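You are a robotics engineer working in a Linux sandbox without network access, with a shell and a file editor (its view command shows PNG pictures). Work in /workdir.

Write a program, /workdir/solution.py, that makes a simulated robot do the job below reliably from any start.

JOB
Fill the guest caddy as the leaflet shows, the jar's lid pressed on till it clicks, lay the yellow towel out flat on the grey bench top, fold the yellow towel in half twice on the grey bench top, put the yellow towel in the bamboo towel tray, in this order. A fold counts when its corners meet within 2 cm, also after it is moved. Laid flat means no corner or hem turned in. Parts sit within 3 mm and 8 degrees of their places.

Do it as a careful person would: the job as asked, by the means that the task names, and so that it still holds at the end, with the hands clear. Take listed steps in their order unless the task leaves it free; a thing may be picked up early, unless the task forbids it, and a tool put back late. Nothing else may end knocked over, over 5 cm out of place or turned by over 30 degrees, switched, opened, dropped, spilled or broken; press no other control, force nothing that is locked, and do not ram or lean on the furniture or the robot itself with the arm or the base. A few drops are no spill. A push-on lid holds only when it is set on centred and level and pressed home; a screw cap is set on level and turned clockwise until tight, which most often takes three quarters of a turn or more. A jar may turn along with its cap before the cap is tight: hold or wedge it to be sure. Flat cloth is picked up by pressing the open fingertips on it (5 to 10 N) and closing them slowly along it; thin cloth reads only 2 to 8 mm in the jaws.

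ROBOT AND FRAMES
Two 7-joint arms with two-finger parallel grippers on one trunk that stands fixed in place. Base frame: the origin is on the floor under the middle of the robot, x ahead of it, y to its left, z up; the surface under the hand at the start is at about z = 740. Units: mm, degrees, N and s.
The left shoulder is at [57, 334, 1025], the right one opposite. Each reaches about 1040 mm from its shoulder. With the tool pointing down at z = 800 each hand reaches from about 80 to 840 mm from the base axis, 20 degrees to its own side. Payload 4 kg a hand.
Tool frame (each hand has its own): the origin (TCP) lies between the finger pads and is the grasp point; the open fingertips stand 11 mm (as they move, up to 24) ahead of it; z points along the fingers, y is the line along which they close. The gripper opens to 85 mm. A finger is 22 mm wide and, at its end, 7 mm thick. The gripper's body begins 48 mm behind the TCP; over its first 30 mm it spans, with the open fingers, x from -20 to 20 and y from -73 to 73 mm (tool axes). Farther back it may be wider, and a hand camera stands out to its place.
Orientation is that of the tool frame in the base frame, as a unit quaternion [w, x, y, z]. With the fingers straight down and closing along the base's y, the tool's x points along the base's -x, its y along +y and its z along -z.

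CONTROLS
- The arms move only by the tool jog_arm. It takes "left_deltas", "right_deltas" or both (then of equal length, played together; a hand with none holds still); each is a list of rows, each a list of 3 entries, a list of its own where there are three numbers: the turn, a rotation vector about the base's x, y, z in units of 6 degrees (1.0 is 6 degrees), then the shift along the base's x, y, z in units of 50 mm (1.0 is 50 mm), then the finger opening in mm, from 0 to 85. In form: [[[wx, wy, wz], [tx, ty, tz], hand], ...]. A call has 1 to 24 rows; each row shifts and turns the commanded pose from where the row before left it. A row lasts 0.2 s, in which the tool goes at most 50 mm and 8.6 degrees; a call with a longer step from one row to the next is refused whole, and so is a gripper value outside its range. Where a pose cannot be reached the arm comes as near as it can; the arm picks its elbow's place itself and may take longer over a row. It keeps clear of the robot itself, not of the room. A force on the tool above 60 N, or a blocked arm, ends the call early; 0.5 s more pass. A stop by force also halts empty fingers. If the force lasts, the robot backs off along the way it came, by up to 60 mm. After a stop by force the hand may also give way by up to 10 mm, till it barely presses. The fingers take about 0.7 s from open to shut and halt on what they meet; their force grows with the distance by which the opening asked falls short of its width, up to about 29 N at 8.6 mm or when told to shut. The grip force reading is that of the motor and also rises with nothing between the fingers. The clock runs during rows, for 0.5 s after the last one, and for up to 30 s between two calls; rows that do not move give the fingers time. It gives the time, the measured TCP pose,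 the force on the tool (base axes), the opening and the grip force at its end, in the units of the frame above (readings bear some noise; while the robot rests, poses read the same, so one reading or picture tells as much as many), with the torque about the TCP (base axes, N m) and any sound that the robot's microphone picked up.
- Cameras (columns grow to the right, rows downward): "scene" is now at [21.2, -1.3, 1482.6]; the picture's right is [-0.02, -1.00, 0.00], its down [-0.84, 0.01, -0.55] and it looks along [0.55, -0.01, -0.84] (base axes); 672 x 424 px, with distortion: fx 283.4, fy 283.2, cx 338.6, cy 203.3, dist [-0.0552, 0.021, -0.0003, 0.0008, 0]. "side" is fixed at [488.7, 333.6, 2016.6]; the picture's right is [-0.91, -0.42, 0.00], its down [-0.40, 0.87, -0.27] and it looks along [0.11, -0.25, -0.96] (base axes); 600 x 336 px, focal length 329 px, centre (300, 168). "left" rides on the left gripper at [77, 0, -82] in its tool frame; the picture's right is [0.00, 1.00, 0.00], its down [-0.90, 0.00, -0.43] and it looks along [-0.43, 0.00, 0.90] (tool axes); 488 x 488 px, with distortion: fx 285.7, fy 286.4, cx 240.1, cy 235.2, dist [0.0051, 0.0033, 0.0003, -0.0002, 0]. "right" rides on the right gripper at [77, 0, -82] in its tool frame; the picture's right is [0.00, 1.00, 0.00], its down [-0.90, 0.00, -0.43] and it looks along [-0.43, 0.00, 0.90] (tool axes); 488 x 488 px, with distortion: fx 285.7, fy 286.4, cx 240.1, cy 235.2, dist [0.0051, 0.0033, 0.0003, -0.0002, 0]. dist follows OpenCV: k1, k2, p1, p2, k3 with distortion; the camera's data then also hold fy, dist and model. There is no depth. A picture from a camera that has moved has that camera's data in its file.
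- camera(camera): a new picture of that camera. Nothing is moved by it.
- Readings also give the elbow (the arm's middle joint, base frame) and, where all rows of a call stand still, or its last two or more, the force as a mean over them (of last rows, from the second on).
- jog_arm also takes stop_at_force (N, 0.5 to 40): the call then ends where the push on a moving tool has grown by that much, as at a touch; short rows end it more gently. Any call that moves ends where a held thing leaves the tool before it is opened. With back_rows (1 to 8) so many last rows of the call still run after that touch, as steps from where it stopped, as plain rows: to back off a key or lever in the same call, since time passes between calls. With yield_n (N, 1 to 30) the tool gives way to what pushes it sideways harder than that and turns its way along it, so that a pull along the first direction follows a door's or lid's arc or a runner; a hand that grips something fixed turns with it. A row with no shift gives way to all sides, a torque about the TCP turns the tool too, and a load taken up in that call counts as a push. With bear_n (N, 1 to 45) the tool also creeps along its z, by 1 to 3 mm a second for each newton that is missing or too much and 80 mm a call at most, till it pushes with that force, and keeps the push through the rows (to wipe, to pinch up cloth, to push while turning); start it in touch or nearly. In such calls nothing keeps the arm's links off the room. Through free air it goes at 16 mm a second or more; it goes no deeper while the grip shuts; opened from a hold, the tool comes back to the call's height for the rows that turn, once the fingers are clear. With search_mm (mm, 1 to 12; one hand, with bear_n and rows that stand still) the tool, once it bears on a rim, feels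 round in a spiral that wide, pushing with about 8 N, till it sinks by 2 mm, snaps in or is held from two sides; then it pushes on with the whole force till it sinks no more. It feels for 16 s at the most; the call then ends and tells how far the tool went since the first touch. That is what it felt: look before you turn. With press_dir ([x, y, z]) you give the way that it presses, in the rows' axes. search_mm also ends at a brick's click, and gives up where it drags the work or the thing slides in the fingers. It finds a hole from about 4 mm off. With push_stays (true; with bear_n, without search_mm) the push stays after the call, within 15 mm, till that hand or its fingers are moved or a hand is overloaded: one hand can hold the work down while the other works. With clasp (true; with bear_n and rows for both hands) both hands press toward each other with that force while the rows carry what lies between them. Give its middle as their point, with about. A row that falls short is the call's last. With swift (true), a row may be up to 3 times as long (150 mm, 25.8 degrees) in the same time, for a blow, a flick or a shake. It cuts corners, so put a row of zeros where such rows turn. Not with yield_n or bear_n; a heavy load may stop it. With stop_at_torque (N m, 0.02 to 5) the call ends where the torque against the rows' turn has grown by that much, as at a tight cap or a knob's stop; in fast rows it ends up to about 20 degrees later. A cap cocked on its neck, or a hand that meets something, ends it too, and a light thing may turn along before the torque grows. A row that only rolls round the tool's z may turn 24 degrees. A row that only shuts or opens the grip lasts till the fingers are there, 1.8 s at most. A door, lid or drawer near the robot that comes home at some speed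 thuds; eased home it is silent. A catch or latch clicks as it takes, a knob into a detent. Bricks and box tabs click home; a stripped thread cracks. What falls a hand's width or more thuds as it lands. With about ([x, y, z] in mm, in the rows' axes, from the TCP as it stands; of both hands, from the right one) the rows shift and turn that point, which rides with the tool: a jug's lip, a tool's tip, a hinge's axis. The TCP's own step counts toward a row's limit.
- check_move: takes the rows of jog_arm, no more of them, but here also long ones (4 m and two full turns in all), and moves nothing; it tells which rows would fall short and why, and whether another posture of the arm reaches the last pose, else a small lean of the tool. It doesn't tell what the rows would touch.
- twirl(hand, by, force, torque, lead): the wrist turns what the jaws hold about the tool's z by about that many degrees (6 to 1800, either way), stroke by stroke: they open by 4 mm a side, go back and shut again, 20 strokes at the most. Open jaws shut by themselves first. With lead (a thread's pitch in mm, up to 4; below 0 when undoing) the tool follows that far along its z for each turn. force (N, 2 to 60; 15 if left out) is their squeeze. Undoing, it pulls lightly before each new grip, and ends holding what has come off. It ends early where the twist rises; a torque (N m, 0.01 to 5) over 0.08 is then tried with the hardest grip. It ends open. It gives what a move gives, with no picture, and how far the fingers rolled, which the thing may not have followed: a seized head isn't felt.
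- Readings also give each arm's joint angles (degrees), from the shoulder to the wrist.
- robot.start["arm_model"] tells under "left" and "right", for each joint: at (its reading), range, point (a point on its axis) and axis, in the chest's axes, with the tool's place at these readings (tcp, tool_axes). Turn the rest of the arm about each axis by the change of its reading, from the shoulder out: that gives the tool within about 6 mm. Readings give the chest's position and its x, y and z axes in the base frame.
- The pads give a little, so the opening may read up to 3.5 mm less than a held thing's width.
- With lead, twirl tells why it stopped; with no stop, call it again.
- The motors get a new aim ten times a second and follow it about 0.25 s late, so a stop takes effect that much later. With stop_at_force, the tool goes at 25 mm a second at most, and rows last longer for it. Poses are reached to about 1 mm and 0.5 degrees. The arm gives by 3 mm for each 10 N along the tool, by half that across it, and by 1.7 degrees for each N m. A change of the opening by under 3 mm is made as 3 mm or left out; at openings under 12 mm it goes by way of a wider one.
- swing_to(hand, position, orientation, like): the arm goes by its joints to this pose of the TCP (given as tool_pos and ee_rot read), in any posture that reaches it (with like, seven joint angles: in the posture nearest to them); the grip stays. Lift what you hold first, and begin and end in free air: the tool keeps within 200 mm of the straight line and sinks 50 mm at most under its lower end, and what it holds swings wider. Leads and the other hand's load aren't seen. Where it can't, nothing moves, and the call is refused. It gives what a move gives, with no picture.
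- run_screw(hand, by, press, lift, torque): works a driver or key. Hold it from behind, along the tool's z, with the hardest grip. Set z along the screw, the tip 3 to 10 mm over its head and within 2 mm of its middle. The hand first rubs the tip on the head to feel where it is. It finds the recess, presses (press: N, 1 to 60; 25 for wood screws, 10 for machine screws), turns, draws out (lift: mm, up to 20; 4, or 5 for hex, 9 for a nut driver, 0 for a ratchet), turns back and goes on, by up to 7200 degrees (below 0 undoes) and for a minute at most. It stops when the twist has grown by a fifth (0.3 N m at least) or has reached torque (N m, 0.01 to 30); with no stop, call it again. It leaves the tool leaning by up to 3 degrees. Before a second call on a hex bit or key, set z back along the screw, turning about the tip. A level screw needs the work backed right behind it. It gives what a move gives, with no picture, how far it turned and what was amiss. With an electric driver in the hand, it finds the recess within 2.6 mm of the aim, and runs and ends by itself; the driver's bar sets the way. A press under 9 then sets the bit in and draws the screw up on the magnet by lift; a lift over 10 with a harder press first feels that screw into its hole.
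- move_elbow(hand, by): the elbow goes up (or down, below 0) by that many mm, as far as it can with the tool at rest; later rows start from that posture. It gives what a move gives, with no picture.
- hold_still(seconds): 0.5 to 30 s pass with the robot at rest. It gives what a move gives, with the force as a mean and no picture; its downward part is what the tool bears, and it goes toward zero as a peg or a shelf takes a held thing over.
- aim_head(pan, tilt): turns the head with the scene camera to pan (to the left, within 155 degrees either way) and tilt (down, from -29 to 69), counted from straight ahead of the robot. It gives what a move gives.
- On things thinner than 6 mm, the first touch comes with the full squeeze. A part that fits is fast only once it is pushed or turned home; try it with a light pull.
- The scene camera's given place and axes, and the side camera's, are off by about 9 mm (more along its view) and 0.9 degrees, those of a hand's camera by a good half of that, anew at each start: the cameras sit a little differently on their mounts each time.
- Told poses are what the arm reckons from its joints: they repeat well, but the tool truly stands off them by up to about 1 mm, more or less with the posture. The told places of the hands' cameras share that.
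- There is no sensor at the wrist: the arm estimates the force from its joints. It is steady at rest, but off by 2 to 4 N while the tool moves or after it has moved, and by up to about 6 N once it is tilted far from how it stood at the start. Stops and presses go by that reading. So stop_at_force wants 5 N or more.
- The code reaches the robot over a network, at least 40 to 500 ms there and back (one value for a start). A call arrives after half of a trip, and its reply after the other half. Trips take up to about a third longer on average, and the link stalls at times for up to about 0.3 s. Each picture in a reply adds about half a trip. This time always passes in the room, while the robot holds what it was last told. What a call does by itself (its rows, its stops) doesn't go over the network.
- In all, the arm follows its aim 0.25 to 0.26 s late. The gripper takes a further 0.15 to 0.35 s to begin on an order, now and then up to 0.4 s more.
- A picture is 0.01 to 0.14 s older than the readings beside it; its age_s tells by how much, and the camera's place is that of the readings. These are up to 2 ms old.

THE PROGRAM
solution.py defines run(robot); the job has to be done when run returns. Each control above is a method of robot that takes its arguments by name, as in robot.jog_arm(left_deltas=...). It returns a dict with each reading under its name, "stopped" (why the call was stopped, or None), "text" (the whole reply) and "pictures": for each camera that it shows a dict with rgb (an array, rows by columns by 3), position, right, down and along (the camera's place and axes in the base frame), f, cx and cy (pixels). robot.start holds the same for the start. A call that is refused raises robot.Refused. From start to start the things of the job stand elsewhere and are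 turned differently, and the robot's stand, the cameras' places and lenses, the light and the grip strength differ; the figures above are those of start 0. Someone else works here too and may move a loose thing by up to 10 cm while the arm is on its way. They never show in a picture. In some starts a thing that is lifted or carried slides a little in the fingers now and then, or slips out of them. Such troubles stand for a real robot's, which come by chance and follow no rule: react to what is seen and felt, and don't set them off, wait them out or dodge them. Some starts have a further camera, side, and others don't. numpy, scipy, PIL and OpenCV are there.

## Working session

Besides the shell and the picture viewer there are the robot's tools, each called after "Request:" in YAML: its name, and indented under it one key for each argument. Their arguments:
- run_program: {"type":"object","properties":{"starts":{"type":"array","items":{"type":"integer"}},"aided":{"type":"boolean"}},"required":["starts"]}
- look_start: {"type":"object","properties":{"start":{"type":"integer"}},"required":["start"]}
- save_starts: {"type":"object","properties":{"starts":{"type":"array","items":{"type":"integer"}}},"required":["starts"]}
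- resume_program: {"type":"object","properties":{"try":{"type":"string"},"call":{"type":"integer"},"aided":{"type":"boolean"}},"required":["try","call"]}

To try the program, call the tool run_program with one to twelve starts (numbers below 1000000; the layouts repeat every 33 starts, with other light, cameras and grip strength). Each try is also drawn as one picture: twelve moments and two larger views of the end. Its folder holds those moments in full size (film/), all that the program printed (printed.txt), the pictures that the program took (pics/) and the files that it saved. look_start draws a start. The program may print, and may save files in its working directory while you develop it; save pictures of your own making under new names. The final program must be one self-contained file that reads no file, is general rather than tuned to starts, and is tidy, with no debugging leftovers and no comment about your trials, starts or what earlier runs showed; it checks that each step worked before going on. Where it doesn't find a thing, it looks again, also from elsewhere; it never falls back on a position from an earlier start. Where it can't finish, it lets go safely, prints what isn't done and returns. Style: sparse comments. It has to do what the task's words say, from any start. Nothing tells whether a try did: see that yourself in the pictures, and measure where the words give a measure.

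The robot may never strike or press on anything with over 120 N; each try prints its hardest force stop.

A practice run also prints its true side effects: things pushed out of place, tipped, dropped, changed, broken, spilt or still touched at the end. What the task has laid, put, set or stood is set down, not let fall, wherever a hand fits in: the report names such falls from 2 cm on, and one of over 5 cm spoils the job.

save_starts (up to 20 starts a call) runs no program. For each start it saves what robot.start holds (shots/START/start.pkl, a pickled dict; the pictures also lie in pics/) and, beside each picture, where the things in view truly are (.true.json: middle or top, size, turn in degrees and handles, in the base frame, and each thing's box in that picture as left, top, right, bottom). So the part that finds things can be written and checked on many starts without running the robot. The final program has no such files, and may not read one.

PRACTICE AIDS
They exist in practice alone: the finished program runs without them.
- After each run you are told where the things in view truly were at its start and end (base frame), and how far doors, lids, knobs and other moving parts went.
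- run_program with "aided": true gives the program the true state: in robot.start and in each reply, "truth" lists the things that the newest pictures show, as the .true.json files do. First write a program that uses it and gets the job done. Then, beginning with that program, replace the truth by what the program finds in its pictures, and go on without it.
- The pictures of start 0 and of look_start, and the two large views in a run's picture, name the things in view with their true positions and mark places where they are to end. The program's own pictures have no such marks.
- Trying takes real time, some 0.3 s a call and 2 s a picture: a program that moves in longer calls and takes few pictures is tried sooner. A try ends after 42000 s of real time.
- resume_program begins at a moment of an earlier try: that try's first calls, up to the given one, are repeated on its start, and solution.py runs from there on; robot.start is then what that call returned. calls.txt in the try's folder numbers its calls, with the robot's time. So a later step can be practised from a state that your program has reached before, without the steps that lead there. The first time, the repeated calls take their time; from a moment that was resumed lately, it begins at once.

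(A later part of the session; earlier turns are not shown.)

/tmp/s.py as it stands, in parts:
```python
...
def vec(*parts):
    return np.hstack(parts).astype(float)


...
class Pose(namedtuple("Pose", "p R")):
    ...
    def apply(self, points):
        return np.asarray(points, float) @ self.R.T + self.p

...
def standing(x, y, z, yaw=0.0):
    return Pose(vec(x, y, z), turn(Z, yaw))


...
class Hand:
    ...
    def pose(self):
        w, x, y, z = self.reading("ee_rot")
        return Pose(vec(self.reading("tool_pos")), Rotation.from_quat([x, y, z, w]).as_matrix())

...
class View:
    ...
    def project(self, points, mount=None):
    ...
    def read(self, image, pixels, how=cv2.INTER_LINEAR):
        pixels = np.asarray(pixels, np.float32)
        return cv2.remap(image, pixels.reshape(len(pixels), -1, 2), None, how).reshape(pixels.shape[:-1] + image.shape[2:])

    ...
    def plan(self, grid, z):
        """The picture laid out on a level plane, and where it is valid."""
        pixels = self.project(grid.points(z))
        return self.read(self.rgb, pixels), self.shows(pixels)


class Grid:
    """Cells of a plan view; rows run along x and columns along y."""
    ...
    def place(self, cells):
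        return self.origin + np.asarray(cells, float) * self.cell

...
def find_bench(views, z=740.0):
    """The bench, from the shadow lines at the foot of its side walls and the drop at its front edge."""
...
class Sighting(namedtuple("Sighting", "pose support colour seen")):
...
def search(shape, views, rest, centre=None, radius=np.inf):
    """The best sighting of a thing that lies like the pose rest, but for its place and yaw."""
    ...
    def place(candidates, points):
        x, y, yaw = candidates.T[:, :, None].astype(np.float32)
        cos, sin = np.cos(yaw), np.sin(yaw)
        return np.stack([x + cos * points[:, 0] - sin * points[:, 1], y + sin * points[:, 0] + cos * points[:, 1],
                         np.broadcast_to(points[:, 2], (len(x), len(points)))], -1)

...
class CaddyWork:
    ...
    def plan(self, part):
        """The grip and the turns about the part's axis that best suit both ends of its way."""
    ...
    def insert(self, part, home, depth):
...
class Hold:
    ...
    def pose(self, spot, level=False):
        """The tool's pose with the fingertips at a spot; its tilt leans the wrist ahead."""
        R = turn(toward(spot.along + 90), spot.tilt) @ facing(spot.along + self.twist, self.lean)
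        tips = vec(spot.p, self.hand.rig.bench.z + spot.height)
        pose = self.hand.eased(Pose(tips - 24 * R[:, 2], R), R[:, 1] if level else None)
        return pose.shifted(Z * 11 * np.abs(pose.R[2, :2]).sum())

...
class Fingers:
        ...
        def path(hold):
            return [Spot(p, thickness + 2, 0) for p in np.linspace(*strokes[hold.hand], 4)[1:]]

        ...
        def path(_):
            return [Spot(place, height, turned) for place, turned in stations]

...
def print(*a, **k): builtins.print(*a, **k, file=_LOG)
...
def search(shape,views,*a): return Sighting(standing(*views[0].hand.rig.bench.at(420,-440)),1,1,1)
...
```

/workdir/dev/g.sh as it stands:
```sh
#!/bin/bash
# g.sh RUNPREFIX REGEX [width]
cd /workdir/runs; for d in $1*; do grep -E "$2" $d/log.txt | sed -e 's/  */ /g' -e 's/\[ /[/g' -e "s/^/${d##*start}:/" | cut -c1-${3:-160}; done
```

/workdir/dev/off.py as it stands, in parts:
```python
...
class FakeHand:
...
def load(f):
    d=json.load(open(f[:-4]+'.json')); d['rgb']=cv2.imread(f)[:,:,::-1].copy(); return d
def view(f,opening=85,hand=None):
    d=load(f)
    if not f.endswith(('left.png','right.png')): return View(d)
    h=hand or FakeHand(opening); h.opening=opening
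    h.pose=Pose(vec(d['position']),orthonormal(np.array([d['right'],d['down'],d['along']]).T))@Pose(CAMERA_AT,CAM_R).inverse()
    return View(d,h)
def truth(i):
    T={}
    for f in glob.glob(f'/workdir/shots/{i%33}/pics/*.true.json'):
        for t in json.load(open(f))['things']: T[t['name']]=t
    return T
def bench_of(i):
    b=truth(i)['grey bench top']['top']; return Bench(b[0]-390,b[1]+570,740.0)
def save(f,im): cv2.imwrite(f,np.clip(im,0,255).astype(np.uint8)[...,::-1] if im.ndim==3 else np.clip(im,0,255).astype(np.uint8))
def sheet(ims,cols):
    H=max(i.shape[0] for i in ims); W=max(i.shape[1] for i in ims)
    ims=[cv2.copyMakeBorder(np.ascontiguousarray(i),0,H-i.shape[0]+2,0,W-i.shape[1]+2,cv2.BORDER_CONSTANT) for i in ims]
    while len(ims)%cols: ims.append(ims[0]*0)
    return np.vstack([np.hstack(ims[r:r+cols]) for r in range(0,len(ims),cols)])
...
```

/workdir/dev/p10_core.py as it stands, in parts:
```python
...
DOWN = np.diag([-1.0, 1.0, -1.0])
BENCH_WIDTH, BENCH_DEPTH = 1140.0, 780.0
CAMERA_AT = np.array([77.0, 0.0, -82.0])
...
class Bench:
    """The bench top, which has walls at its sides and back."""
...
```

```bash
cd /workdir; dev/g.sh 047 "> calib" 170 | sed -e 's/ > calibration caddy//' | head -24; dev/g.sh 017 "> calib" 170 | sed -e 's/ > calibration caddy//'; python3 - <<'E'
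import sys; sys.path.insert(0,'dev')
exec(open('dev/off.py').read())
T=truth(0)
for k,t in T.items(): print(k,{a:b for a,b in t.items() if a not in('name','box','own_corners')})
E
```

```text
67: [639.9 138. 752.5] yaw 7.7 q 0.93 0.83 0.98 err [0.9 -1. -0.5] tilt 0 | [1.4 1.4 0.6 -0.3 0.7 0.1]
67: [638.9 138.5 752.6] yaw 7.8 q 0.96 0.88 0.99 err [-0.1 -0.5 -0.4] tilt 0 | [-2. 1.6 2.8 -0.2 0.1 -0.1]
69: [503.3 122.4 752.6] yaw -66.0 q 0.92 0.84 0.99 err [0.3 1.4 -0.4] tilt 0 | [2.2 -2.3 3.4 0.2 -0.1 -0.2]
69: [502.6 121.1 752.6] yaw -66.0 q 0.94 0.91 1.00 err [-0.4 0.1 -0.4] tilt 0 | [1.2 0. -0.4 0.2 -0.3 0.1]
71: [529. 145. 752.1] yaw -112.1 q 0.90 0.82 0.98 err [-0. 0. -0.9] tilt 0 | [1.4 4.3 5. 0.1 0.6 -0.4]
71: [530.1 145.1 752.8] yaw -112.2 q 0.92 0.89 0.99 err [1.1 0.1 -0.2] tilt 0 | [-1.1 -2.4 0.1 0.1 0.3 0. ]
78: [608. 97.3 752.8] yaw -124.9 q 0.93 0.82 1.00 err [1. 0.3 -0.2] tilt 0 | [2.7 -0.2 -14.5 0.1 0.2 0.8]
78: [606.7 97.3 753. ] yaw -125.0 q 0.91 0.87 0.99 err [-0.3 0.3 -0. ] tilt 0 | [-1.6 -7.2 -2.9 -0.3 0.2 -0.1]
80: [599.2 169.3 751.9] yaw -137.1 q 0.92 0.82 0.99 err [0.2 -0.7 -1.1] tilt 0 | [-0.5 -4.2 3.2 -0.2 -0.8 -0.2]
80: [599.5 170.3 752.7] yaw -137.1 q 0.88 0.89 0.98 err [0.5 0.3 -0.3] tilt 0 | [-0.1 1.4 -1.6 -0.1 0.3 -0.1]
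82: [661. 34.5 752.8] yaw -6.9 q 0.95 0.83 0.98 err [0. -1.5 -0.2] tilt 0 | [-2.9 2. 8.1 -0.1 0.3 0.1]
82: [660.5 36.1 753. ] yaw -6.9 q 0.94 0.87 0.98 err [-0.5 0.1 0. ] tilt 0 | [-1.5 2.5 7.5 0.1 -0.3 0.1]
83: [549.8 49.7 752.3] yaw 47.0 q 0.95 0.83 0.99 err [-1.2 0.7 -0.7] tilt 0 | [-2.4 0.8 -4.9 -0.1 0.2 0.4]
83: [552.2 49.7 752.9] yaw 47.1 q 0.93 0.88 0.98 err [1.2 0.7 -0.1] tilt 0 | [1.3 5.1 -2.2 -0.4 -0.1 0.2]
87: [595.4 176.4 752.2] yaw 20.9 q 0.91 0.83 0.97 err [-0.6 0.4 -0.8] tilt 0 | [-2.5 3.3 10.5 -0.3 -0. -0.4]
87: [596.2 175.5 753.2] yaw 20.9 q 0.91 0.87 0.99 err [0.2 -0.5 0.2] tilt 0 | [0.1 -4. 6.3 0.5 0.6 -0.9]
90: [613.5 196.1 752.3] yaw 155.8 q 0.89 0.82 0.97 err [1.5 0.1 -0.7] tilt 0 | [3.4 2.4 6. -0.1 -0. 0.1]
90: [612.3 196.7 753. ] yaw 156.0 q 0.89 0.88 0.99 err [0.3 0.7 -0. ] tilt 0 | [-1.5 3.1 -3.6 -0.2 0.1 0.4]
94: [598.2 126.9 752.2] yaw -162.2 q 0.93 0.81 0.98 err [1.2 0.9 -0.8] tilt 0 | [0.3 0.3 1.3 -0.3 0.2 -0.1]
94: [597.5 125.4 752.7] yaw -162.1 q 0.93 0.88 1.00 err [0.5 -0.6 -0.3] tilt 0 | [0.6 -3.8 -6.6 0.1 0.6 0.2]
96: [523. 247.4 752.4] yaw -48.8 q 0.94 0.84 0.99 err [-1. 0.4 -0.6] tilt 0 | [3.2 1.2 -0.5 -0.1 -0.2 -0.5]
96: [524.9 247.3 753.1] yaw -48.9 q 0.93 0.91 0.98 err [0.9 0.3 0.1] tilt 0 | [3.8 2.6 3.3 0.3 0.1 0.8]
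98: [566.9 220.9 752.6] yaw 15.1 q 0.91 0.83 0.99 err [-1.1 0.9 -0.4] tilt 0 | [-0.7 3.4 -6.8 -0.3 -0.3 0.7]
98: [568.8 219.8 752.9] yaw 15.1 q 0.97 0.89 1.00 err [0.8 -0.2 -0.1] tilt 0 | [-0.6 0.2 -3.1 0.4 -0.3 0.4]
33: [597.8 142.9 752.1] yaw -127.9 q 0.90 0.81 0.97 err [0.8 0.9 -0.9] tilt 0 | [-2.6 1.9 0.3 0.4 0.1 -0.3]
34: [638.7 139.1 753.2] yaw 7.7 q 0.91 0.83 0.97 err [-0.3 0.1 0.2] tilt 0 | [-0.4 1.9 10.5 -0.1 0.2 -0.3]
35: [605. 138.5 752.6] yaw -0.5 q 0.92 0.82 0.97 err [2. 0.5 -0.4] tilt 0 | [0.7 4.8 8.7 0.5 0. -0.5]
36: [502.6 120.7 752.1] yaw -66.1 q 0.92 0.82 0.99 err [-0.4 -0.3 -0.9] tilt 0 | [-1. -1.5 5.1 -0. -0.3 -0. ]
37: [568.1 158.3 752.5] yaw 157.6 q 0.93 0.81 0.97 err [-0.9 0.3 -0.5] tilt 0 | [-1.2 -0.7 0.5 -0.5 -0.1 0.1]
38: [528.8 144. 752.1] yaw -112.3 q 0.94 0.81 0.97 err [-0.2 -1. -0.9] tilt 0 | [1.4 -2.9 16. -0.3 -0.1 0.4]
39: [576.7 163.8 752.4] yaw 163.0 q 0.92 0.79 0.97 err [-1.3 0.8 -0.6] tilt 0 | [-3.2 2.4 3.2 -0.1 0.3 0.8]
40: [609.6 111.5 751.5] yaw -171.0 q 0.87 0.73 0.98 err [1.6 0.5 -1.5] tilt 0 | [1.9 1.7 3.1 0.4 0.1 0.2]
41: [598. 160.1 751.4] yaw 23.2 q 0.91 0.83 0.98 err [1. -0.9 -1.6] tilt 0 | [-0.3 -5.6 6. -0.4 0.2 0. ]
42: [552.8 152.4 751.1] yaw 176.9 q 0.93 0.79 0.98 err [-0.2 0.4 -1.9] tilt 0 | [-1.1 -2.6 -0.9 0. 0.1 -0.1]
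49: [660.8 36.1 751.8] yaw -6.9 q 0.93 0.84 0.98 err [-0.2 0.1 -1.2] tilt 0 | [3.6 0. 4.8 -0.1 0.4 -0.6]
63: [524.4 247.3 750.3] yaw -49.0 q 0.93 0.83 0.98 err [0.4 0.3 -2.7] tilt 0 | [0.4 -2.9 -1.4 0.6 -0.2 -0.2]
walnut guest caddy {'centre': [597.0, 142.0, 753.0], 'size': [170.0, 200.0, 26.0], 'yaw': -128.0, 'tilt': 0, 'foot_top_z': [740.0, 766.0]}
green shampoo bottle {'centre': [738.0, 417.0, 786.0], 'size': [28.0, 28.0, 80.0], 'yaw': -87.0, 'tilt': 0, 'foot_top_z': [746.0, 826.0]}
yellow conditioner bottle {'centre': [733.0, 507.0, 786.0], 'size': [28.0, 28.0, 80.0], 'yaw': -87.0, 'tilt': 0, 'foot_top_z': [746.0, 826.0]}
blue shower gel bottle {'centre': [740.0, 372.0, 786.0], 'size': [28.0, 28.0, 80.0], 'yaw': -87.0, 'tilt': 0, 'foot_top_z': [746.0, 826.0]}
pink body milk bottle {'centre': [735.0, 462.0, 786.0], 'size': [28.0, 28.0, 80.0], 'yaw': -87.0, 'tilt': 0, 'foot_top_z': [746.0, 826.0]}
cotton pad jar {'centre': [667.0, 501.0, 769.0], 'size': [48.0, 48.0, 46.0], 'yaw': -173.0, 'tilt': 0, 'foot_top_z': [746.0, 792.0]}
white tumbler {'centre': [669.0, 388.0, 785.0], 'size': [50.0, 50.0, 78.0], 'yaw': -87.0, 'tilt': 0, 'foot_top_z': [746.0, 824.0]}
guest soap dish {'centre': [532.0, 464.0, 754.0], 'size': [92.0, 60.0, 17.0], 'yaw': -87.0, 'tilt': 0, 'foot_top_z': [746.0, 763.0]}
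lavender soap bar {'centre': [597.0, 475.0, 758.0], 'size': [70.0, 40.0, 24.0], 'yaw': -87.0, 'tilt': 0, 'foot_top_z': [746.0, 770.0]}
wooden jar lid {'centre': [599.0, 385.0, 754.0], 'size': [48.0, 48.0, 17.0], 'yaw': -87.0, 'tilt': 0, 'foot_top_z': [746.0, 763.0]}
yellow towel {'centre': [638.0, -74.0, 762.0], 'corners': [[608.0, 18.0, 760.0], [550.0, -215.0, 747.0], [598.0, -216.0, 745.0], [742.0, -32.0, 759.0]], 'top_z': 804.0, 'lies_open': 0.25}
grey bench top {'top': [600.0, -10.0, 740.0], 'size': [1140.0, 780.0], 'yaw': -90.0}
bamboo towel tray {'top': [630.0, -450.0, 746.0], 'size': [196.0, 246.0], 'yaw': -90.0}
cream toiletries tray {'centre': [632.0, 432.0, 746.0], 'size': [200.0, 280.0, 13.0], 'yaw': -87.0, 'tilt': 0, 'foot_top_z': [740.0, 753.0]}
guest caddy leaflet {'centre': [891.0, 176.0, 873.0], 'size': [420.0, 193.0, 265.0], 'yaw': -90.0, 'tilt': 0, 'foot_top_z': [740.0, 1005.0]}
```

```bash
cd /workdir; grep -c "left the tool" runs/017*/log.txt runs/047*/log.txt runs/032*/log.txt runs/008*/log.txt | grep -v ":0"; for d in runs/017*; do grep -E -B1 -A0 "left the tool|Trouble" $d/log.txt | sed -e 's/  */ /g' -e "s/^/${d##*start}:/" | cut -c1-220 | head -12; done; dev/g.sh 017 "gauge wide" 140 | awk '{print}' | python3 -c "
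import sys,re
for l in sys.stdin:
    m=re.search(r'\| \[ ?([-0-9. ]*)\]',l)
    if m and max(abs(float(x)) for x in m.group(1).split())>3.5: print(l.strip())
"
```

```text
runs/017_start33/log.txt:3
runs/017_start36/log.txt:3
33:#139 jog_a t=232.0 w=764 l [627.6 167.8 842. ] j[ 26 49 20 71 -17 62 -116] F[-1.4 -0.8 -0.4] o60.0 
33:Trouble the left hand fell short of [629. 170. 869.]
33:--
33: > find lid [650.4 175.1 754.5] q 0.52 0.91 1.00 err [ 21.4 6.1 -41.5] tilt 0 |
33:Trouble there is no way to take the lid
33:--
33:#156 jog_a t=264.4 w=878 l [504.2 463.2 873.6] j[-30 34 -21 97 15 52 91] F[-0.2 -0.9 -1.8] o4.0 
33:#157 jog_a t=266.4 w=888 l [524.2 230.3 872.4] j[ -7 37 -30 95 22 54 92] F[ 1. 0.4 -1.2] o0.0 stopped in row 8 (left hand): the held thing left the tool; the commanded pose is now the measured one 
33:--
33:chest axes: [[1.0, 0.0002, 0.0], [-0.0002, 1.0, 0.0001], [0.0, -0.0001, 1.0]]
33:stopped in row 8 (left hand): the held thing left the tool; the commanded pose is now the measured one
33:--
34:#142 jog_a t=264.1 w=821 l [596.5 139.6 837.9] j[ 14 47 -11 76 9 58 26] F[ 2.5 -1.5 0.5] o60.1 
34:Trouble the left hand fell short of [602. 141. 857.]
34:--
34: > find lid [670.2 111.5 748.5] q 0.78 0.94 0.40 err [ 71.2 -31.5 -47.5] tilt 0 |
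34:Trouble there is no way to take the lid
35:#154 jog_a t=271.4 w=884 l [566.6 147.4 843.7] j[ 13 43 -13 83 11 55 32] F[0.5 1.7 0.7] o59.8 
35:Trouble the left hand fell short of [568. 148. 868.]
35:--
35: > find lid [568.3 148.3 754.5] q 0.60 0.93 1.00 err [ 1.3 0.3 -41.5] tilt 0 |
35:Trouble there is no way to take the lid
36:#90 jog_a t=162.5 w=395 l [523.4 400.4 875.5] j[-20 33 -18 96 12 52 118] F[ 0. -0.7 0.3] o60.5 
36:Trouble the jar was missed
36:--
36: > grip tumbler 48.4 [-0.4 -0.2 -0.2]
36:#122 jog_a t=218.0 w=615 l [663.2 330.5 907.6] j[-12 49 -27 61 21 74 152] F[-0.1 -1. -0.2] o31.6 stopped in row 4 (left hand): the held thing left the tool; the commanded pose is now the measured one 
36:--
36:chest axes: [[1.0, 0.0, 0.0], [0.0, 1.0, 0.0], [0.0, 0.0, 1.0]]
36:stopped in row 4 (left hand): the held thing left the tool; the commanded pose is now the measured one
36:--
36:#124 camera left 
36:Trouble stopped in row 4 (left hand): the held thing left the tool; the commanded pose is now the measured one
37:#146 jog_a t=297.0 w=1035 l [601.4 135.7 841.9] j[ 8 49 -23 74 20 60 34] F[-0.7 -2.1 -0.4] o60.0 
37:Trouble the left hand fell short of [606. 139. 868.]
37:--
37: > find lid [608.3 141.1 754.5] q 0.72 0.92 1.00 err [ 2.3 2.1 -41.5] tilt 0 |
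37:Trouble there is no way to take the lid
40:#99 jog_a t=154.9 w=402 l [537.3 461. 874.6] j[-30 38 -25 90 18 56 105] F[ 1.1 -0.7 1.2] o59.5 
40:Trouble the jar was missed
40:--
40:#125 jog_a t=188.3 w=507 l [537.7 463.5 875.1] j[-28 37 -20 90 15 55 108] F[-0.1 0.7 0.8] o60.1 
40:Trouble the jar was missed
40:--
40:#165 jog_a t=257.1 w=872 l [650.3 108.6 814. ] j[ 11 58 -22 60 21 66 93] F[-0.4 -0.3 0.8] o60.1 
40:Trouble the left hand fell short of [653. 110. 842.]
40:--
40: > find lid [806. 195.5 748.5] q 0.69 0.64 0.31 err [155. 86.5 -7.5] tilt 0 |
40:Trouble there is no way to take the lid
40:--
41:#142 jog_a t=264.6 w=863 l [557.2 150.5 843.4] j[15 42 -8 85 7 54 12] F[ 0.4 -0.5 0.2] o60.5 
41:Trouble the left hand fell short of [563. 152. 868.]
41:--
41: > find lid [808. 190.4 748.5] q 0.67 0.50 0.32 err [247. 37.4 -47.5] tilt 0 |
41:Trouble there is no way to take the lid
42:#138 jog_a t=222.4 w=664 l [588. 144.2 841.1] j[ 4 49 -30 78 26 60 99] F[ 0.3 -0.8 0.3] o60.5 
42:Trouble the left hand fell short of [592. 140. 869.]
42:--
42: > find lid [567.8 230.3 748.5] q 0.64 0.30 0.50 err [-25.2 90.3 -47.5] tilt 0 |
42:Trouble there is no way to take the lid
49:#128 jog_a t=173.7 w=506 l [636. 275.3 875.5] j[ -2 46 -14 71 11 65 47] F[1.7 0.2 0.4] o60.4 
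49:Trouble the lid was missed
49:--
49:#149 jog_a t=219.6 w=754 l [622.7 48.2 840.2] j[26 54 -2 59 2 67 40] F[0.2 0.9 0.1] o60.0 
49:Trouble the left hand fell short of [626. 46. 868.]
63:#142 jog_a t=216.1 w=663 l [503.2 277.6 851.3] j[-12 38 -36 101 36 54 68] F[ 0.1 0. -0.7] o60.5 
63:Trouble the left hand fell short of [504. 277. 871.]
63:--
63: > find lid [531.8 335.6 748.5] q 0.67 0.88 0.70 err [ 27.8 55.6 -48.5] tilt 0 |
63:Trouble there is no way to take the lid
33: > gauge wide soap [549.8 181.3 845.9] yaw 52.1 q 0.96 0.94 0.71 err [0.8 1.3 -1.1] tilt 2 | [0.1 -1.4 5. ] [0. 3.7 0. ]
39: > gauge wide green bottle [605.3 81.8 888.7] q 0.72 0.35 0.47 err [-7.7 1.8 11.7] tilt 0 | [4.9 -0.4 -9.3] [0.1 -4.8 0. ]
39: > gauge wide soap [601.7 218.4 847.8] yaw -17.4 q 0.96 0.89 0.71 err [-0.3 -0.6 0.8] tilt 1 | [1.4 0.5 4.4] [-0. 2.2 0.2]
40: > gauge wide tumbler [570.8 99.3 873.8] q 0.78 0.32 0.66 err [-0.2 2.3 -5.2] tilt 0 | [-3. -0.1 5.7] [-0.2 0.8 -0. ]
41: > gauge wide jar [556.9 154.6 857.2] q 0.71 0.15 0.62 err [-1.1 0.6 -5.8] tilt 1 | [-2.8 0.3 5.6] [-0. 1.1 -0. ]
42: > gauge wide tumbler [511.7 146.4 874.2] q 0.82 0.90 0.64 err [-1.3 1.4 -4.8] tilt 0 | [-0.4 0.3 5.1] [0.2 0.6 -0.1]
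49: > gauge wide jar [621.3 51.5 857.8] q 0.70 0.19 0.62 err [-1.7 3.5 -5.2] tilt 0 | [-1.1 0.4 5.5] [-0. 5. 0.]
63: > gauge wide green bottle [539.8 345. 875.9] q 0.76 0.10 0.73 err [0.8 4. -4.1] tilt 1 | [-3.6 0.3 5.4] [0.1 2.2 -0.3]
63: > gauge wide yellow bottle [562.1 313.7 875.7] q 0.73 0.58 0.73 err [-0.9 3.7 -4.3] tilt 1 | [-1.6 -0.6 4.7] [-0.1 2.6 0.3]
63: > gauge wide tumbler [558.1 223.2 874.2] q 0.79 0.89 0.62 err [2.1 0.2 -3.8] tilt 0 | [-0.1 -0. 3.7] [0. 2.2 -0. ]
63: > gauge wide lid [504.6 285. 843.7] q 0.95 0.74 0.66 err [0.6 4. -4.3] tilt 1 | [-1.9 0.1 3.8] [-0. 8.1 0. ]grep: runs/008*/log.txt: No such file or directory
```

```bash
cd /workdir; cat > /tmp/dots.py <<'E'
exec(open('dev/off.py').read())
ims=[]
for d in sorted(glob.glob('runs/047*')+glob.glob('runs/017*')):
    n=int(d.split('start')[1]); T=truth(n); c=T['walnut guest caddy']; pose=standing(*c['centre'][:2],740,c['yaw'])
    f=sorted(glob.glob(d+'/pics/*left.png'))[2]; v=view(f)
    g=np.dstack([*np.meshgrid(np.arange(-90,90,1.),np.arange(105,50,-1.)),np.full((55,180),26.)])
    ims.append(v.read(v.rgb,v.project(pose.apply(g.reshape(-1,3)).reshape(g.shape))))
top=sheet(ims,6)
L=[]
for n in range(0,33,3):
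    T=truth(n); c=T['guest caddy leaflet']['centre']; v=view(f'shots/{n}/pics/'+[x for x in os.listdir(f'shots/{n}/pics') if x.endswith('scene.png')][0])
    p=v.project([c])[0].astype(int); L.append(cv2.resize(np.ascontiguousarray(v.rgb[max(0,p[1]-45):p[1]+45,p[0]-65:p[0]+65]),(180,125)))
save('v/a.png',np.vstack([top,sheet(L,6)]))
E
python3 /tmp/dots.py
```

```text
Traceback (most recent call last):
  File "/tmp/dots.py", line 11, in <module>
    T=truth(n); c=T['guest caddy leaflet']['centre']; v=view(f'shots/{n}/pics/'+[x for x in os.listdir(f'shots/{n}/pics') if x.endswith('scene.png')][0])
                  ~^^^^^^^^^^^^^^^^^^^^^^^
KeyError: 'guest caddy leaflet'
```

View /workdir/v/a.png

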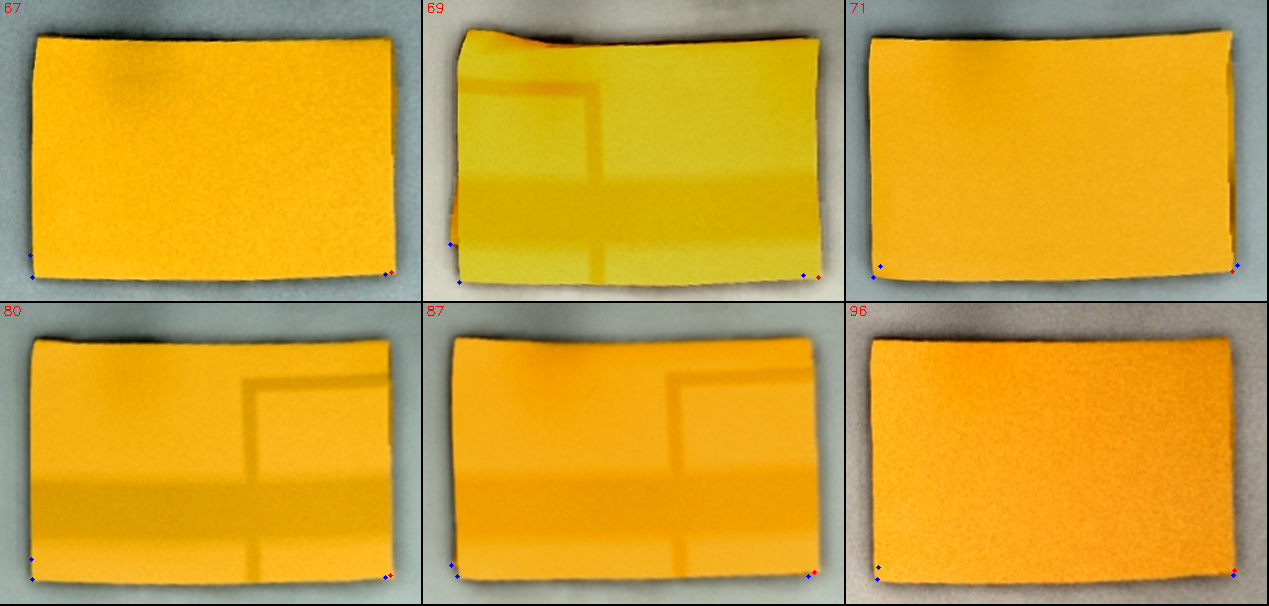

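```bash
cd /workdir; sed -i "s/T=truth(n); c=T\['guest caddy leaflet'\]\['centre'\];/T=truth(n)\n    if 'guest caddy leaflet' not in T: continue\n    c=T['guest caddy leaflet']['centre'];/" /tmp/dots.py; python3 /tmp/dots.py; grep -h -o "{'heard[^}]*}" runs/017*/log.txt | sort | uniq -c; grep -E "^#(11[6-9]|12[0-4]) |tumbler" runs/017_start36/log.txt | sed -e 's/  */ /g' -e 's/j\[[^]]*\]//' | cut -c1-170 | tail -n 14; ls runs/017_start36/pics | tail -n 4; ls runs/047_start80/pics | head -24 | tr '\n' ' '
```

```text
      9 {'heard': 'snap'}
 > survey tumbler [663.9 330.2 785.2] q 0.98 0.81 1.00 err [-1.1 -0.8 0.2] tilt 0 |
 > plan tumbler (0.8, 0.0, (0, 0, 62), 'pitch', 0, 'yaw', 15, 9, 1)
#116 camera left 
 > hover tumbler [663.7 330.5 785.2] q 0.96 0.50 1.00 err [-1.3 -0.5 0.2] tilt 0 | [-0.3 0.3 0. ]
#117 jog_a t=209.9 w=580 l [663.7 330.2 852.8]  F[-0.1 -0.7 0.9] o62.0 
#118 jog_a t=212.3 w=589 {'stop_at_force': 10} l [664.4 330.1 813.7]  F[-0.2 -1.3 1.4] o62.0 
#119 jog_a t=213.4 w=592 l [663.7 331.1 814.4]  F[ 0.3 -1.8 0.3] o62.0 
#120 jog_a t=214.4 w=596 l [663.3 330.5 814. ]  F[ 0.9 -0.8 -0.1] o62.0 
#121 jog_a t=216.4 w=606 l [663.3 330.3 813.5]  F[ 1.2 -0.3 0.5] o48.4 
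 > grip tumbler 48.4 [-0.4 -0.2 -0.2]
#122 jog_a t=218.0 w=615 l [663.2 330.5 907.6]  F[-0.1 -1. -0.2] o31.6 stopped in row 4 (left hand): the held thing left the tool; the commanded pose is now the measured 
 > lost tumbler 31.6 ight_elbow: [104.0, -360.0, 1441.8]
#123 camera scene 
#124 camera left 
152_scene.json
152_scene.png
153_left.json
153_left.png
000_left.json 000_left.png 000_right.json 000_right.png 000_scene.json 000_scene.png 000_side.json 000_side.png 003_left.json 003_left.png 006_left.json 006_left.png 008_left.json 008_left.png 010_left.json 010_left.png 014_right.json 014_right.png 018_right.json 018_right.png 021_right.json 021_right.png 027_right.json 027_right.png 
```

View /workdir/v/a.png

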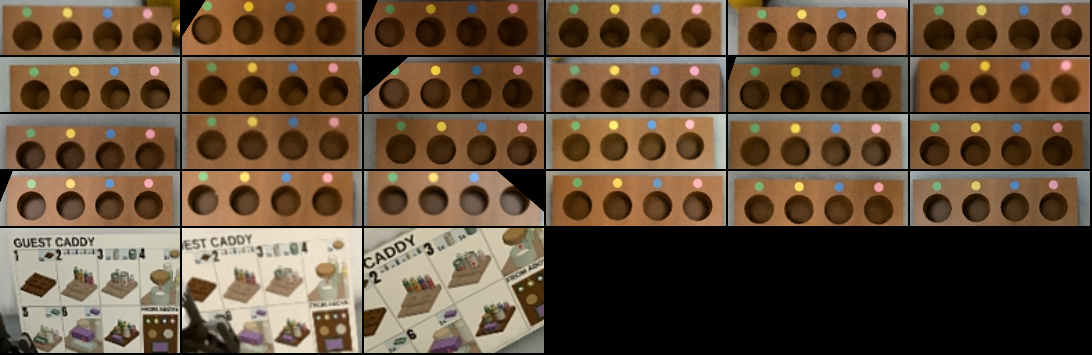

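```bash
cd /workdir; cat > /tmp/b.py <<'E'
exec(open('dev/off.py').read())
fs=[glob.glob('runs/017_start36/pics/124*.png'),glob.glob('runs/017_start33/pics/159*.png'),glob.glob('runs/047_start80/pics/027*.png'),glob.glob('runs/047_start80/pics/018*.png')]
save('v/a.png',sheet([cv2.resize(load(f[0])['rgb'][::-1,::-1],(360,360)) for f in fs if f],4))
for d in sorted(glob.glob('runs/047*')):
    n=int(d.split('start')[1]); b=bench_of(n)
    ms=[vec([float(x) for x in re.search(r'\| \[(.*)\]',l).group(1).split()]) for l in open(d+'/log.txt') if '> calibration' in l]
    H={'left':FakeHand(85,ms[0]),'right':FakeHand(85,ms[1])}
    fs=sorted(glob.glob(d+'/pics/*.png')); first=[view(f) for f in fs if '/000_s' in f]; fs=[f for f in fs if '/000_' not in f]
    V=[view(f,hand=H[f[:-4].split('_')[-1]]) for f in fs[:9]]
    print(n,*[(round(e.front-b.front),round(e.left-b.left)) for e in (find_bench(first),find_bench(first+V[:7]),find_bench(first+V),find_bench(V))])
E
python3 /tmp/b.py; grep -E "lost|find soap dish" runs/017_start3[36]/log.txt | cut -c1-170
```

```text
67 (-18, 13) (-18, 16) (-15, -14) (-12, -224)
69 (-18, 3) (-18, 18) (-15, 18) (-9, -234)
71 (6, 4) (6, 16) (-3, 19) (-9, -239)
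78 (-9, 12) (-9, 21) (-12, 24) (-15, -231)
80 (-6, 10) (-6, 19) (-9, 22) (-12, -221)
82 (-23, 5) (-23, 17) (-14, 20) (-11, 23)
83 (-9, -10) (-9, 11) (-9, -13) (-9, 20)
87 (0, -17) (-3, -233) (-9, -20) (-15, -233)
90 (-12, 8) (-12, 20) (-12, 23) (-12, -217)
94 (-12, -12) (-12, 15) (-12, -15) (-12, -222)
96 (-21, -15) (-18, 15) (-18, -18) (-9, -240)
98 (-24, -6) (-24, -225) (-18, -12) (-12, -225)
runs/017_start33/log.txt:  > lost soap dish 0.0 .9, -350.2, 1445.0]
runs/017_start33/log.txt:  > find soap dish [489.1 288.  748.3] yaw 23.9 q 0.86 0.94 0.34 err [ 1.1  0.  -7.7] tilt 9 |
runs/017_start36/log.txt:  > lost tumbler 31.6 ight_elbow: [104.0, -360.0, 1441.8]
```

View /workdir/v/a.png

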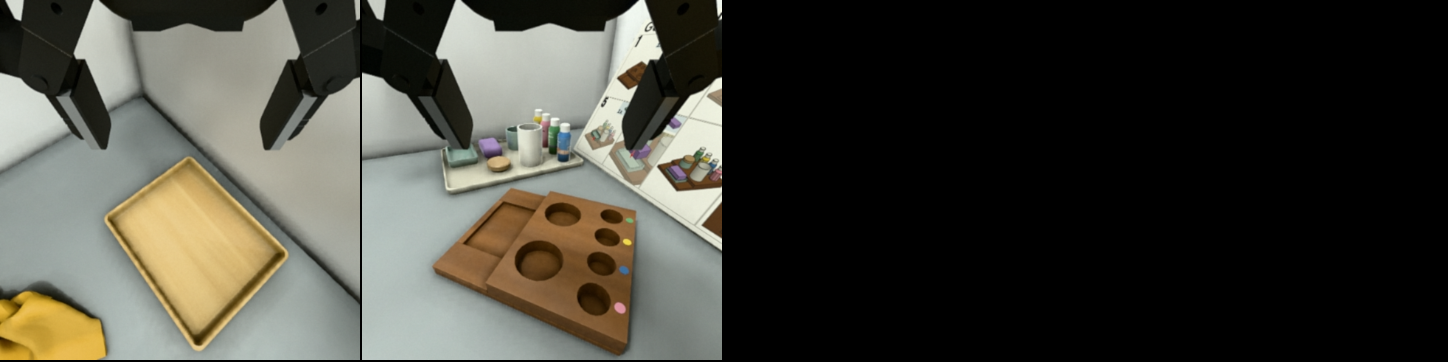

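```bash
cd /workdir; cat > dev/p25_bench.py <<'E'


def find_bench(views, near=None, z=740.0):
    """The bench, from the shadow lines at the foot of its side walls and the drop at its front edge."""
    grid = Grid(30, 900, -900, 900, 3)
    depth, width = 160, round((BENCH_WIDTH + 2 * WALL_GAP) / 3)
    sides = fronts = 0
    for view in views:
        slack = 6 if view.hand else 45
        rgb, valid = view.plan(grid, z)
        light = cv2.GaussianBlur(np.log(rgb.mean(2) + 10), (0, 0), 1.2)
        valid = cv2.erode(valid.astype(np.uint8), np.ones((15, 15)))
        lines = np.cumsum(valid * np.clip(np.minimum(np.roll(light, 7, 1), np.roll(light, -7, 1)) - light, 0, 0.2), 0)
        drops = np.cumsum(valid * np.clip(np.roll(light, -2, 0) - np.roll(light, 2, 0), -0.4, 0.4), 1)
        lines = gaussian_filter1d(maximum_filter1d(lines[depth:] - lines[:-depth], slack // 3 + 1, 1), slack / 6 + 1, 1)
        sides += lines[:, width:] + lines[:, :-width]
        fronts += gaussian_filter1d((drops[:, width:] - drops[:, :-width])[:-depth], slack / 12 + 0.5, 0)
    places = grid.place(np.dstack(np.indices(sides.shape))) + [FRONT_LIP, BENCH_WIDTH + WALL_GAP]
    barred = 0 if near is None else 1e6 * (np.abs(places - [near.front, near.left]).max(2) > 45)
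    column = (3 * sides + fronts - barred).max(0).argmax()
    return Bench(*places[(fronts - barred)[:, column].argmax(), column], z)
E
sed -i 's/^BENCH_WIDTH, BENCH_DEPTH = 1140.0, 780.0/BENCH_WIDTH, BENCH_DEPTH, WALL_GAP, FRONT_LIP = 1140.0, 780.0, 17.0, 11.0/' dev/p10_core.py
cat > /tmp/b.py <<'E'
exec(open('dev/off.py').read())
for d in sorted(glob.glob('runs/047*')):
    n=int(d.split('start')[1]); b=bench_of(n)
    ms=[vec([float(x) for x in re.search(r'\| \[(.*)\]',l).group(1).split()]) for l in open(d+'/log.txt') if '> calibration' in l]
    H={'left':FakeHand(85,ms[0]),'right':FakeHand(85,ms[1])}
    fs=sorted(glob.glob(d+'/pics/*.png')); first=[view(f) for f in fs if '/000_s' in f]; fs=[f for f in fs if '/000_' not in f]
    V=[view(f,hand=H[f[:-4].split('_')[-1]]) for f in fs[:9]]; r=find_bench(first)
    print(n,len(first),*[(round(e.front-b.front),round(e.left-b.left)) for e in (r,find_bench(V[:7],r),find_bench(V[:8],r),find_bench(V,r),find_bench(V[8:],r))])
out=[]
for d in sorted(glob.glob('shots/*'))+sorted(glob.glob('runs/0[13][72]*')):
    n=int(re.search(r'(\d+)$',d).group(1)); b=bench_of(n); r=find_bench([view(f) for f in glob.glob(d+'/pics/000_s*.png')]); out.append((round(r.front-b.front),round(r.left-b.left)))
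print(np.min(out,0),np.max(out,0),np.std(out,0),np.mean(out,0))
E
python3 /tmp/b.py; ls runs/017_start36/pics | grep png | tail -n 5 | tr '\n' ' ';  ls runs/017_start33/pics | grep png | tail -n 16 | tr '\n' ' '
```

```text
67 2 (-7, 18) (5, 0) (5, 3) (-1, 0) (-1, -3)
69 2 (-7, 8) (5, 2) (5, 2) (2, 2) (2, -1)
71 2 (17, 6) (5, 3) (5, 3) (2, 3) (2, 3)
78 2 (2, 11) (5, 8) (5, 8) (-4, 5) (-4, -1)
80 2 (5, 15) (-40, 6) (-40, 6) (-1, 3) (-1, 3)
82 2 (-12, 13) (-57, 4) (-57, 4) (0, 4) (0, 1)
83 2 (2, -8) (11, 1) (11, 4) (2, 4) (2, 37)
87 2 (11, -15) (2, 3) (2, 3) (-1, 0) (-4, -3)
90 2 (-1, 4) (2, 10) (2, 7) (-1, 7) (-1, 40)
94 2 (-1, -10) (5, 5) (5, 5) (2, 2) (-1, -1)
96 2 (-10, -4) (8, 2) (8, 5) (2, 2) (-1, 2)
98 2 (-13, -1) (5, 5) (5, 5) (-1, 2) (-1, 2)
130_left.png 142_left.png 144_left.png 152_scene.png 153_left.png 156_left.png 172_left.png 174_left.png 176_left.png 178_left.png 182_left.png 188_scene.png 189_left.png 192_left.png 194_left.png 196_left.png 198_left.png 205_left.png 212_left.png 221_left.png 222_scene.png Traceback (most recent call last):
  File "/tmp/b.py", line 11, in <module>
    n=int(re.search(r'(\d+)$',d).group(1)); b=bench_of(n); r=find_bench([view(f) for f in glob.glob(d+'/pics/000_s*.png')]); out.append((round(r.front-b.front),round(r.left-b.left)))
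                                                             ~~~~~~~~~~^^^^^^^^^^^^^^^^^^^^^^^^^^^^^^^^^^^^^^^^^^^^^^^^^^^^
  File "/workdir/dev/p25_bench.py", line 18, in find_bench
    places = grid.place(np.dstack(np.indices(sides.shape))) + [FRONT_LIP, BENCH_WIDTH + WALL_GAP]
                                             ^^^^^^^^^^^
AttributeError: 'int' object has no attribute 'shape'
```

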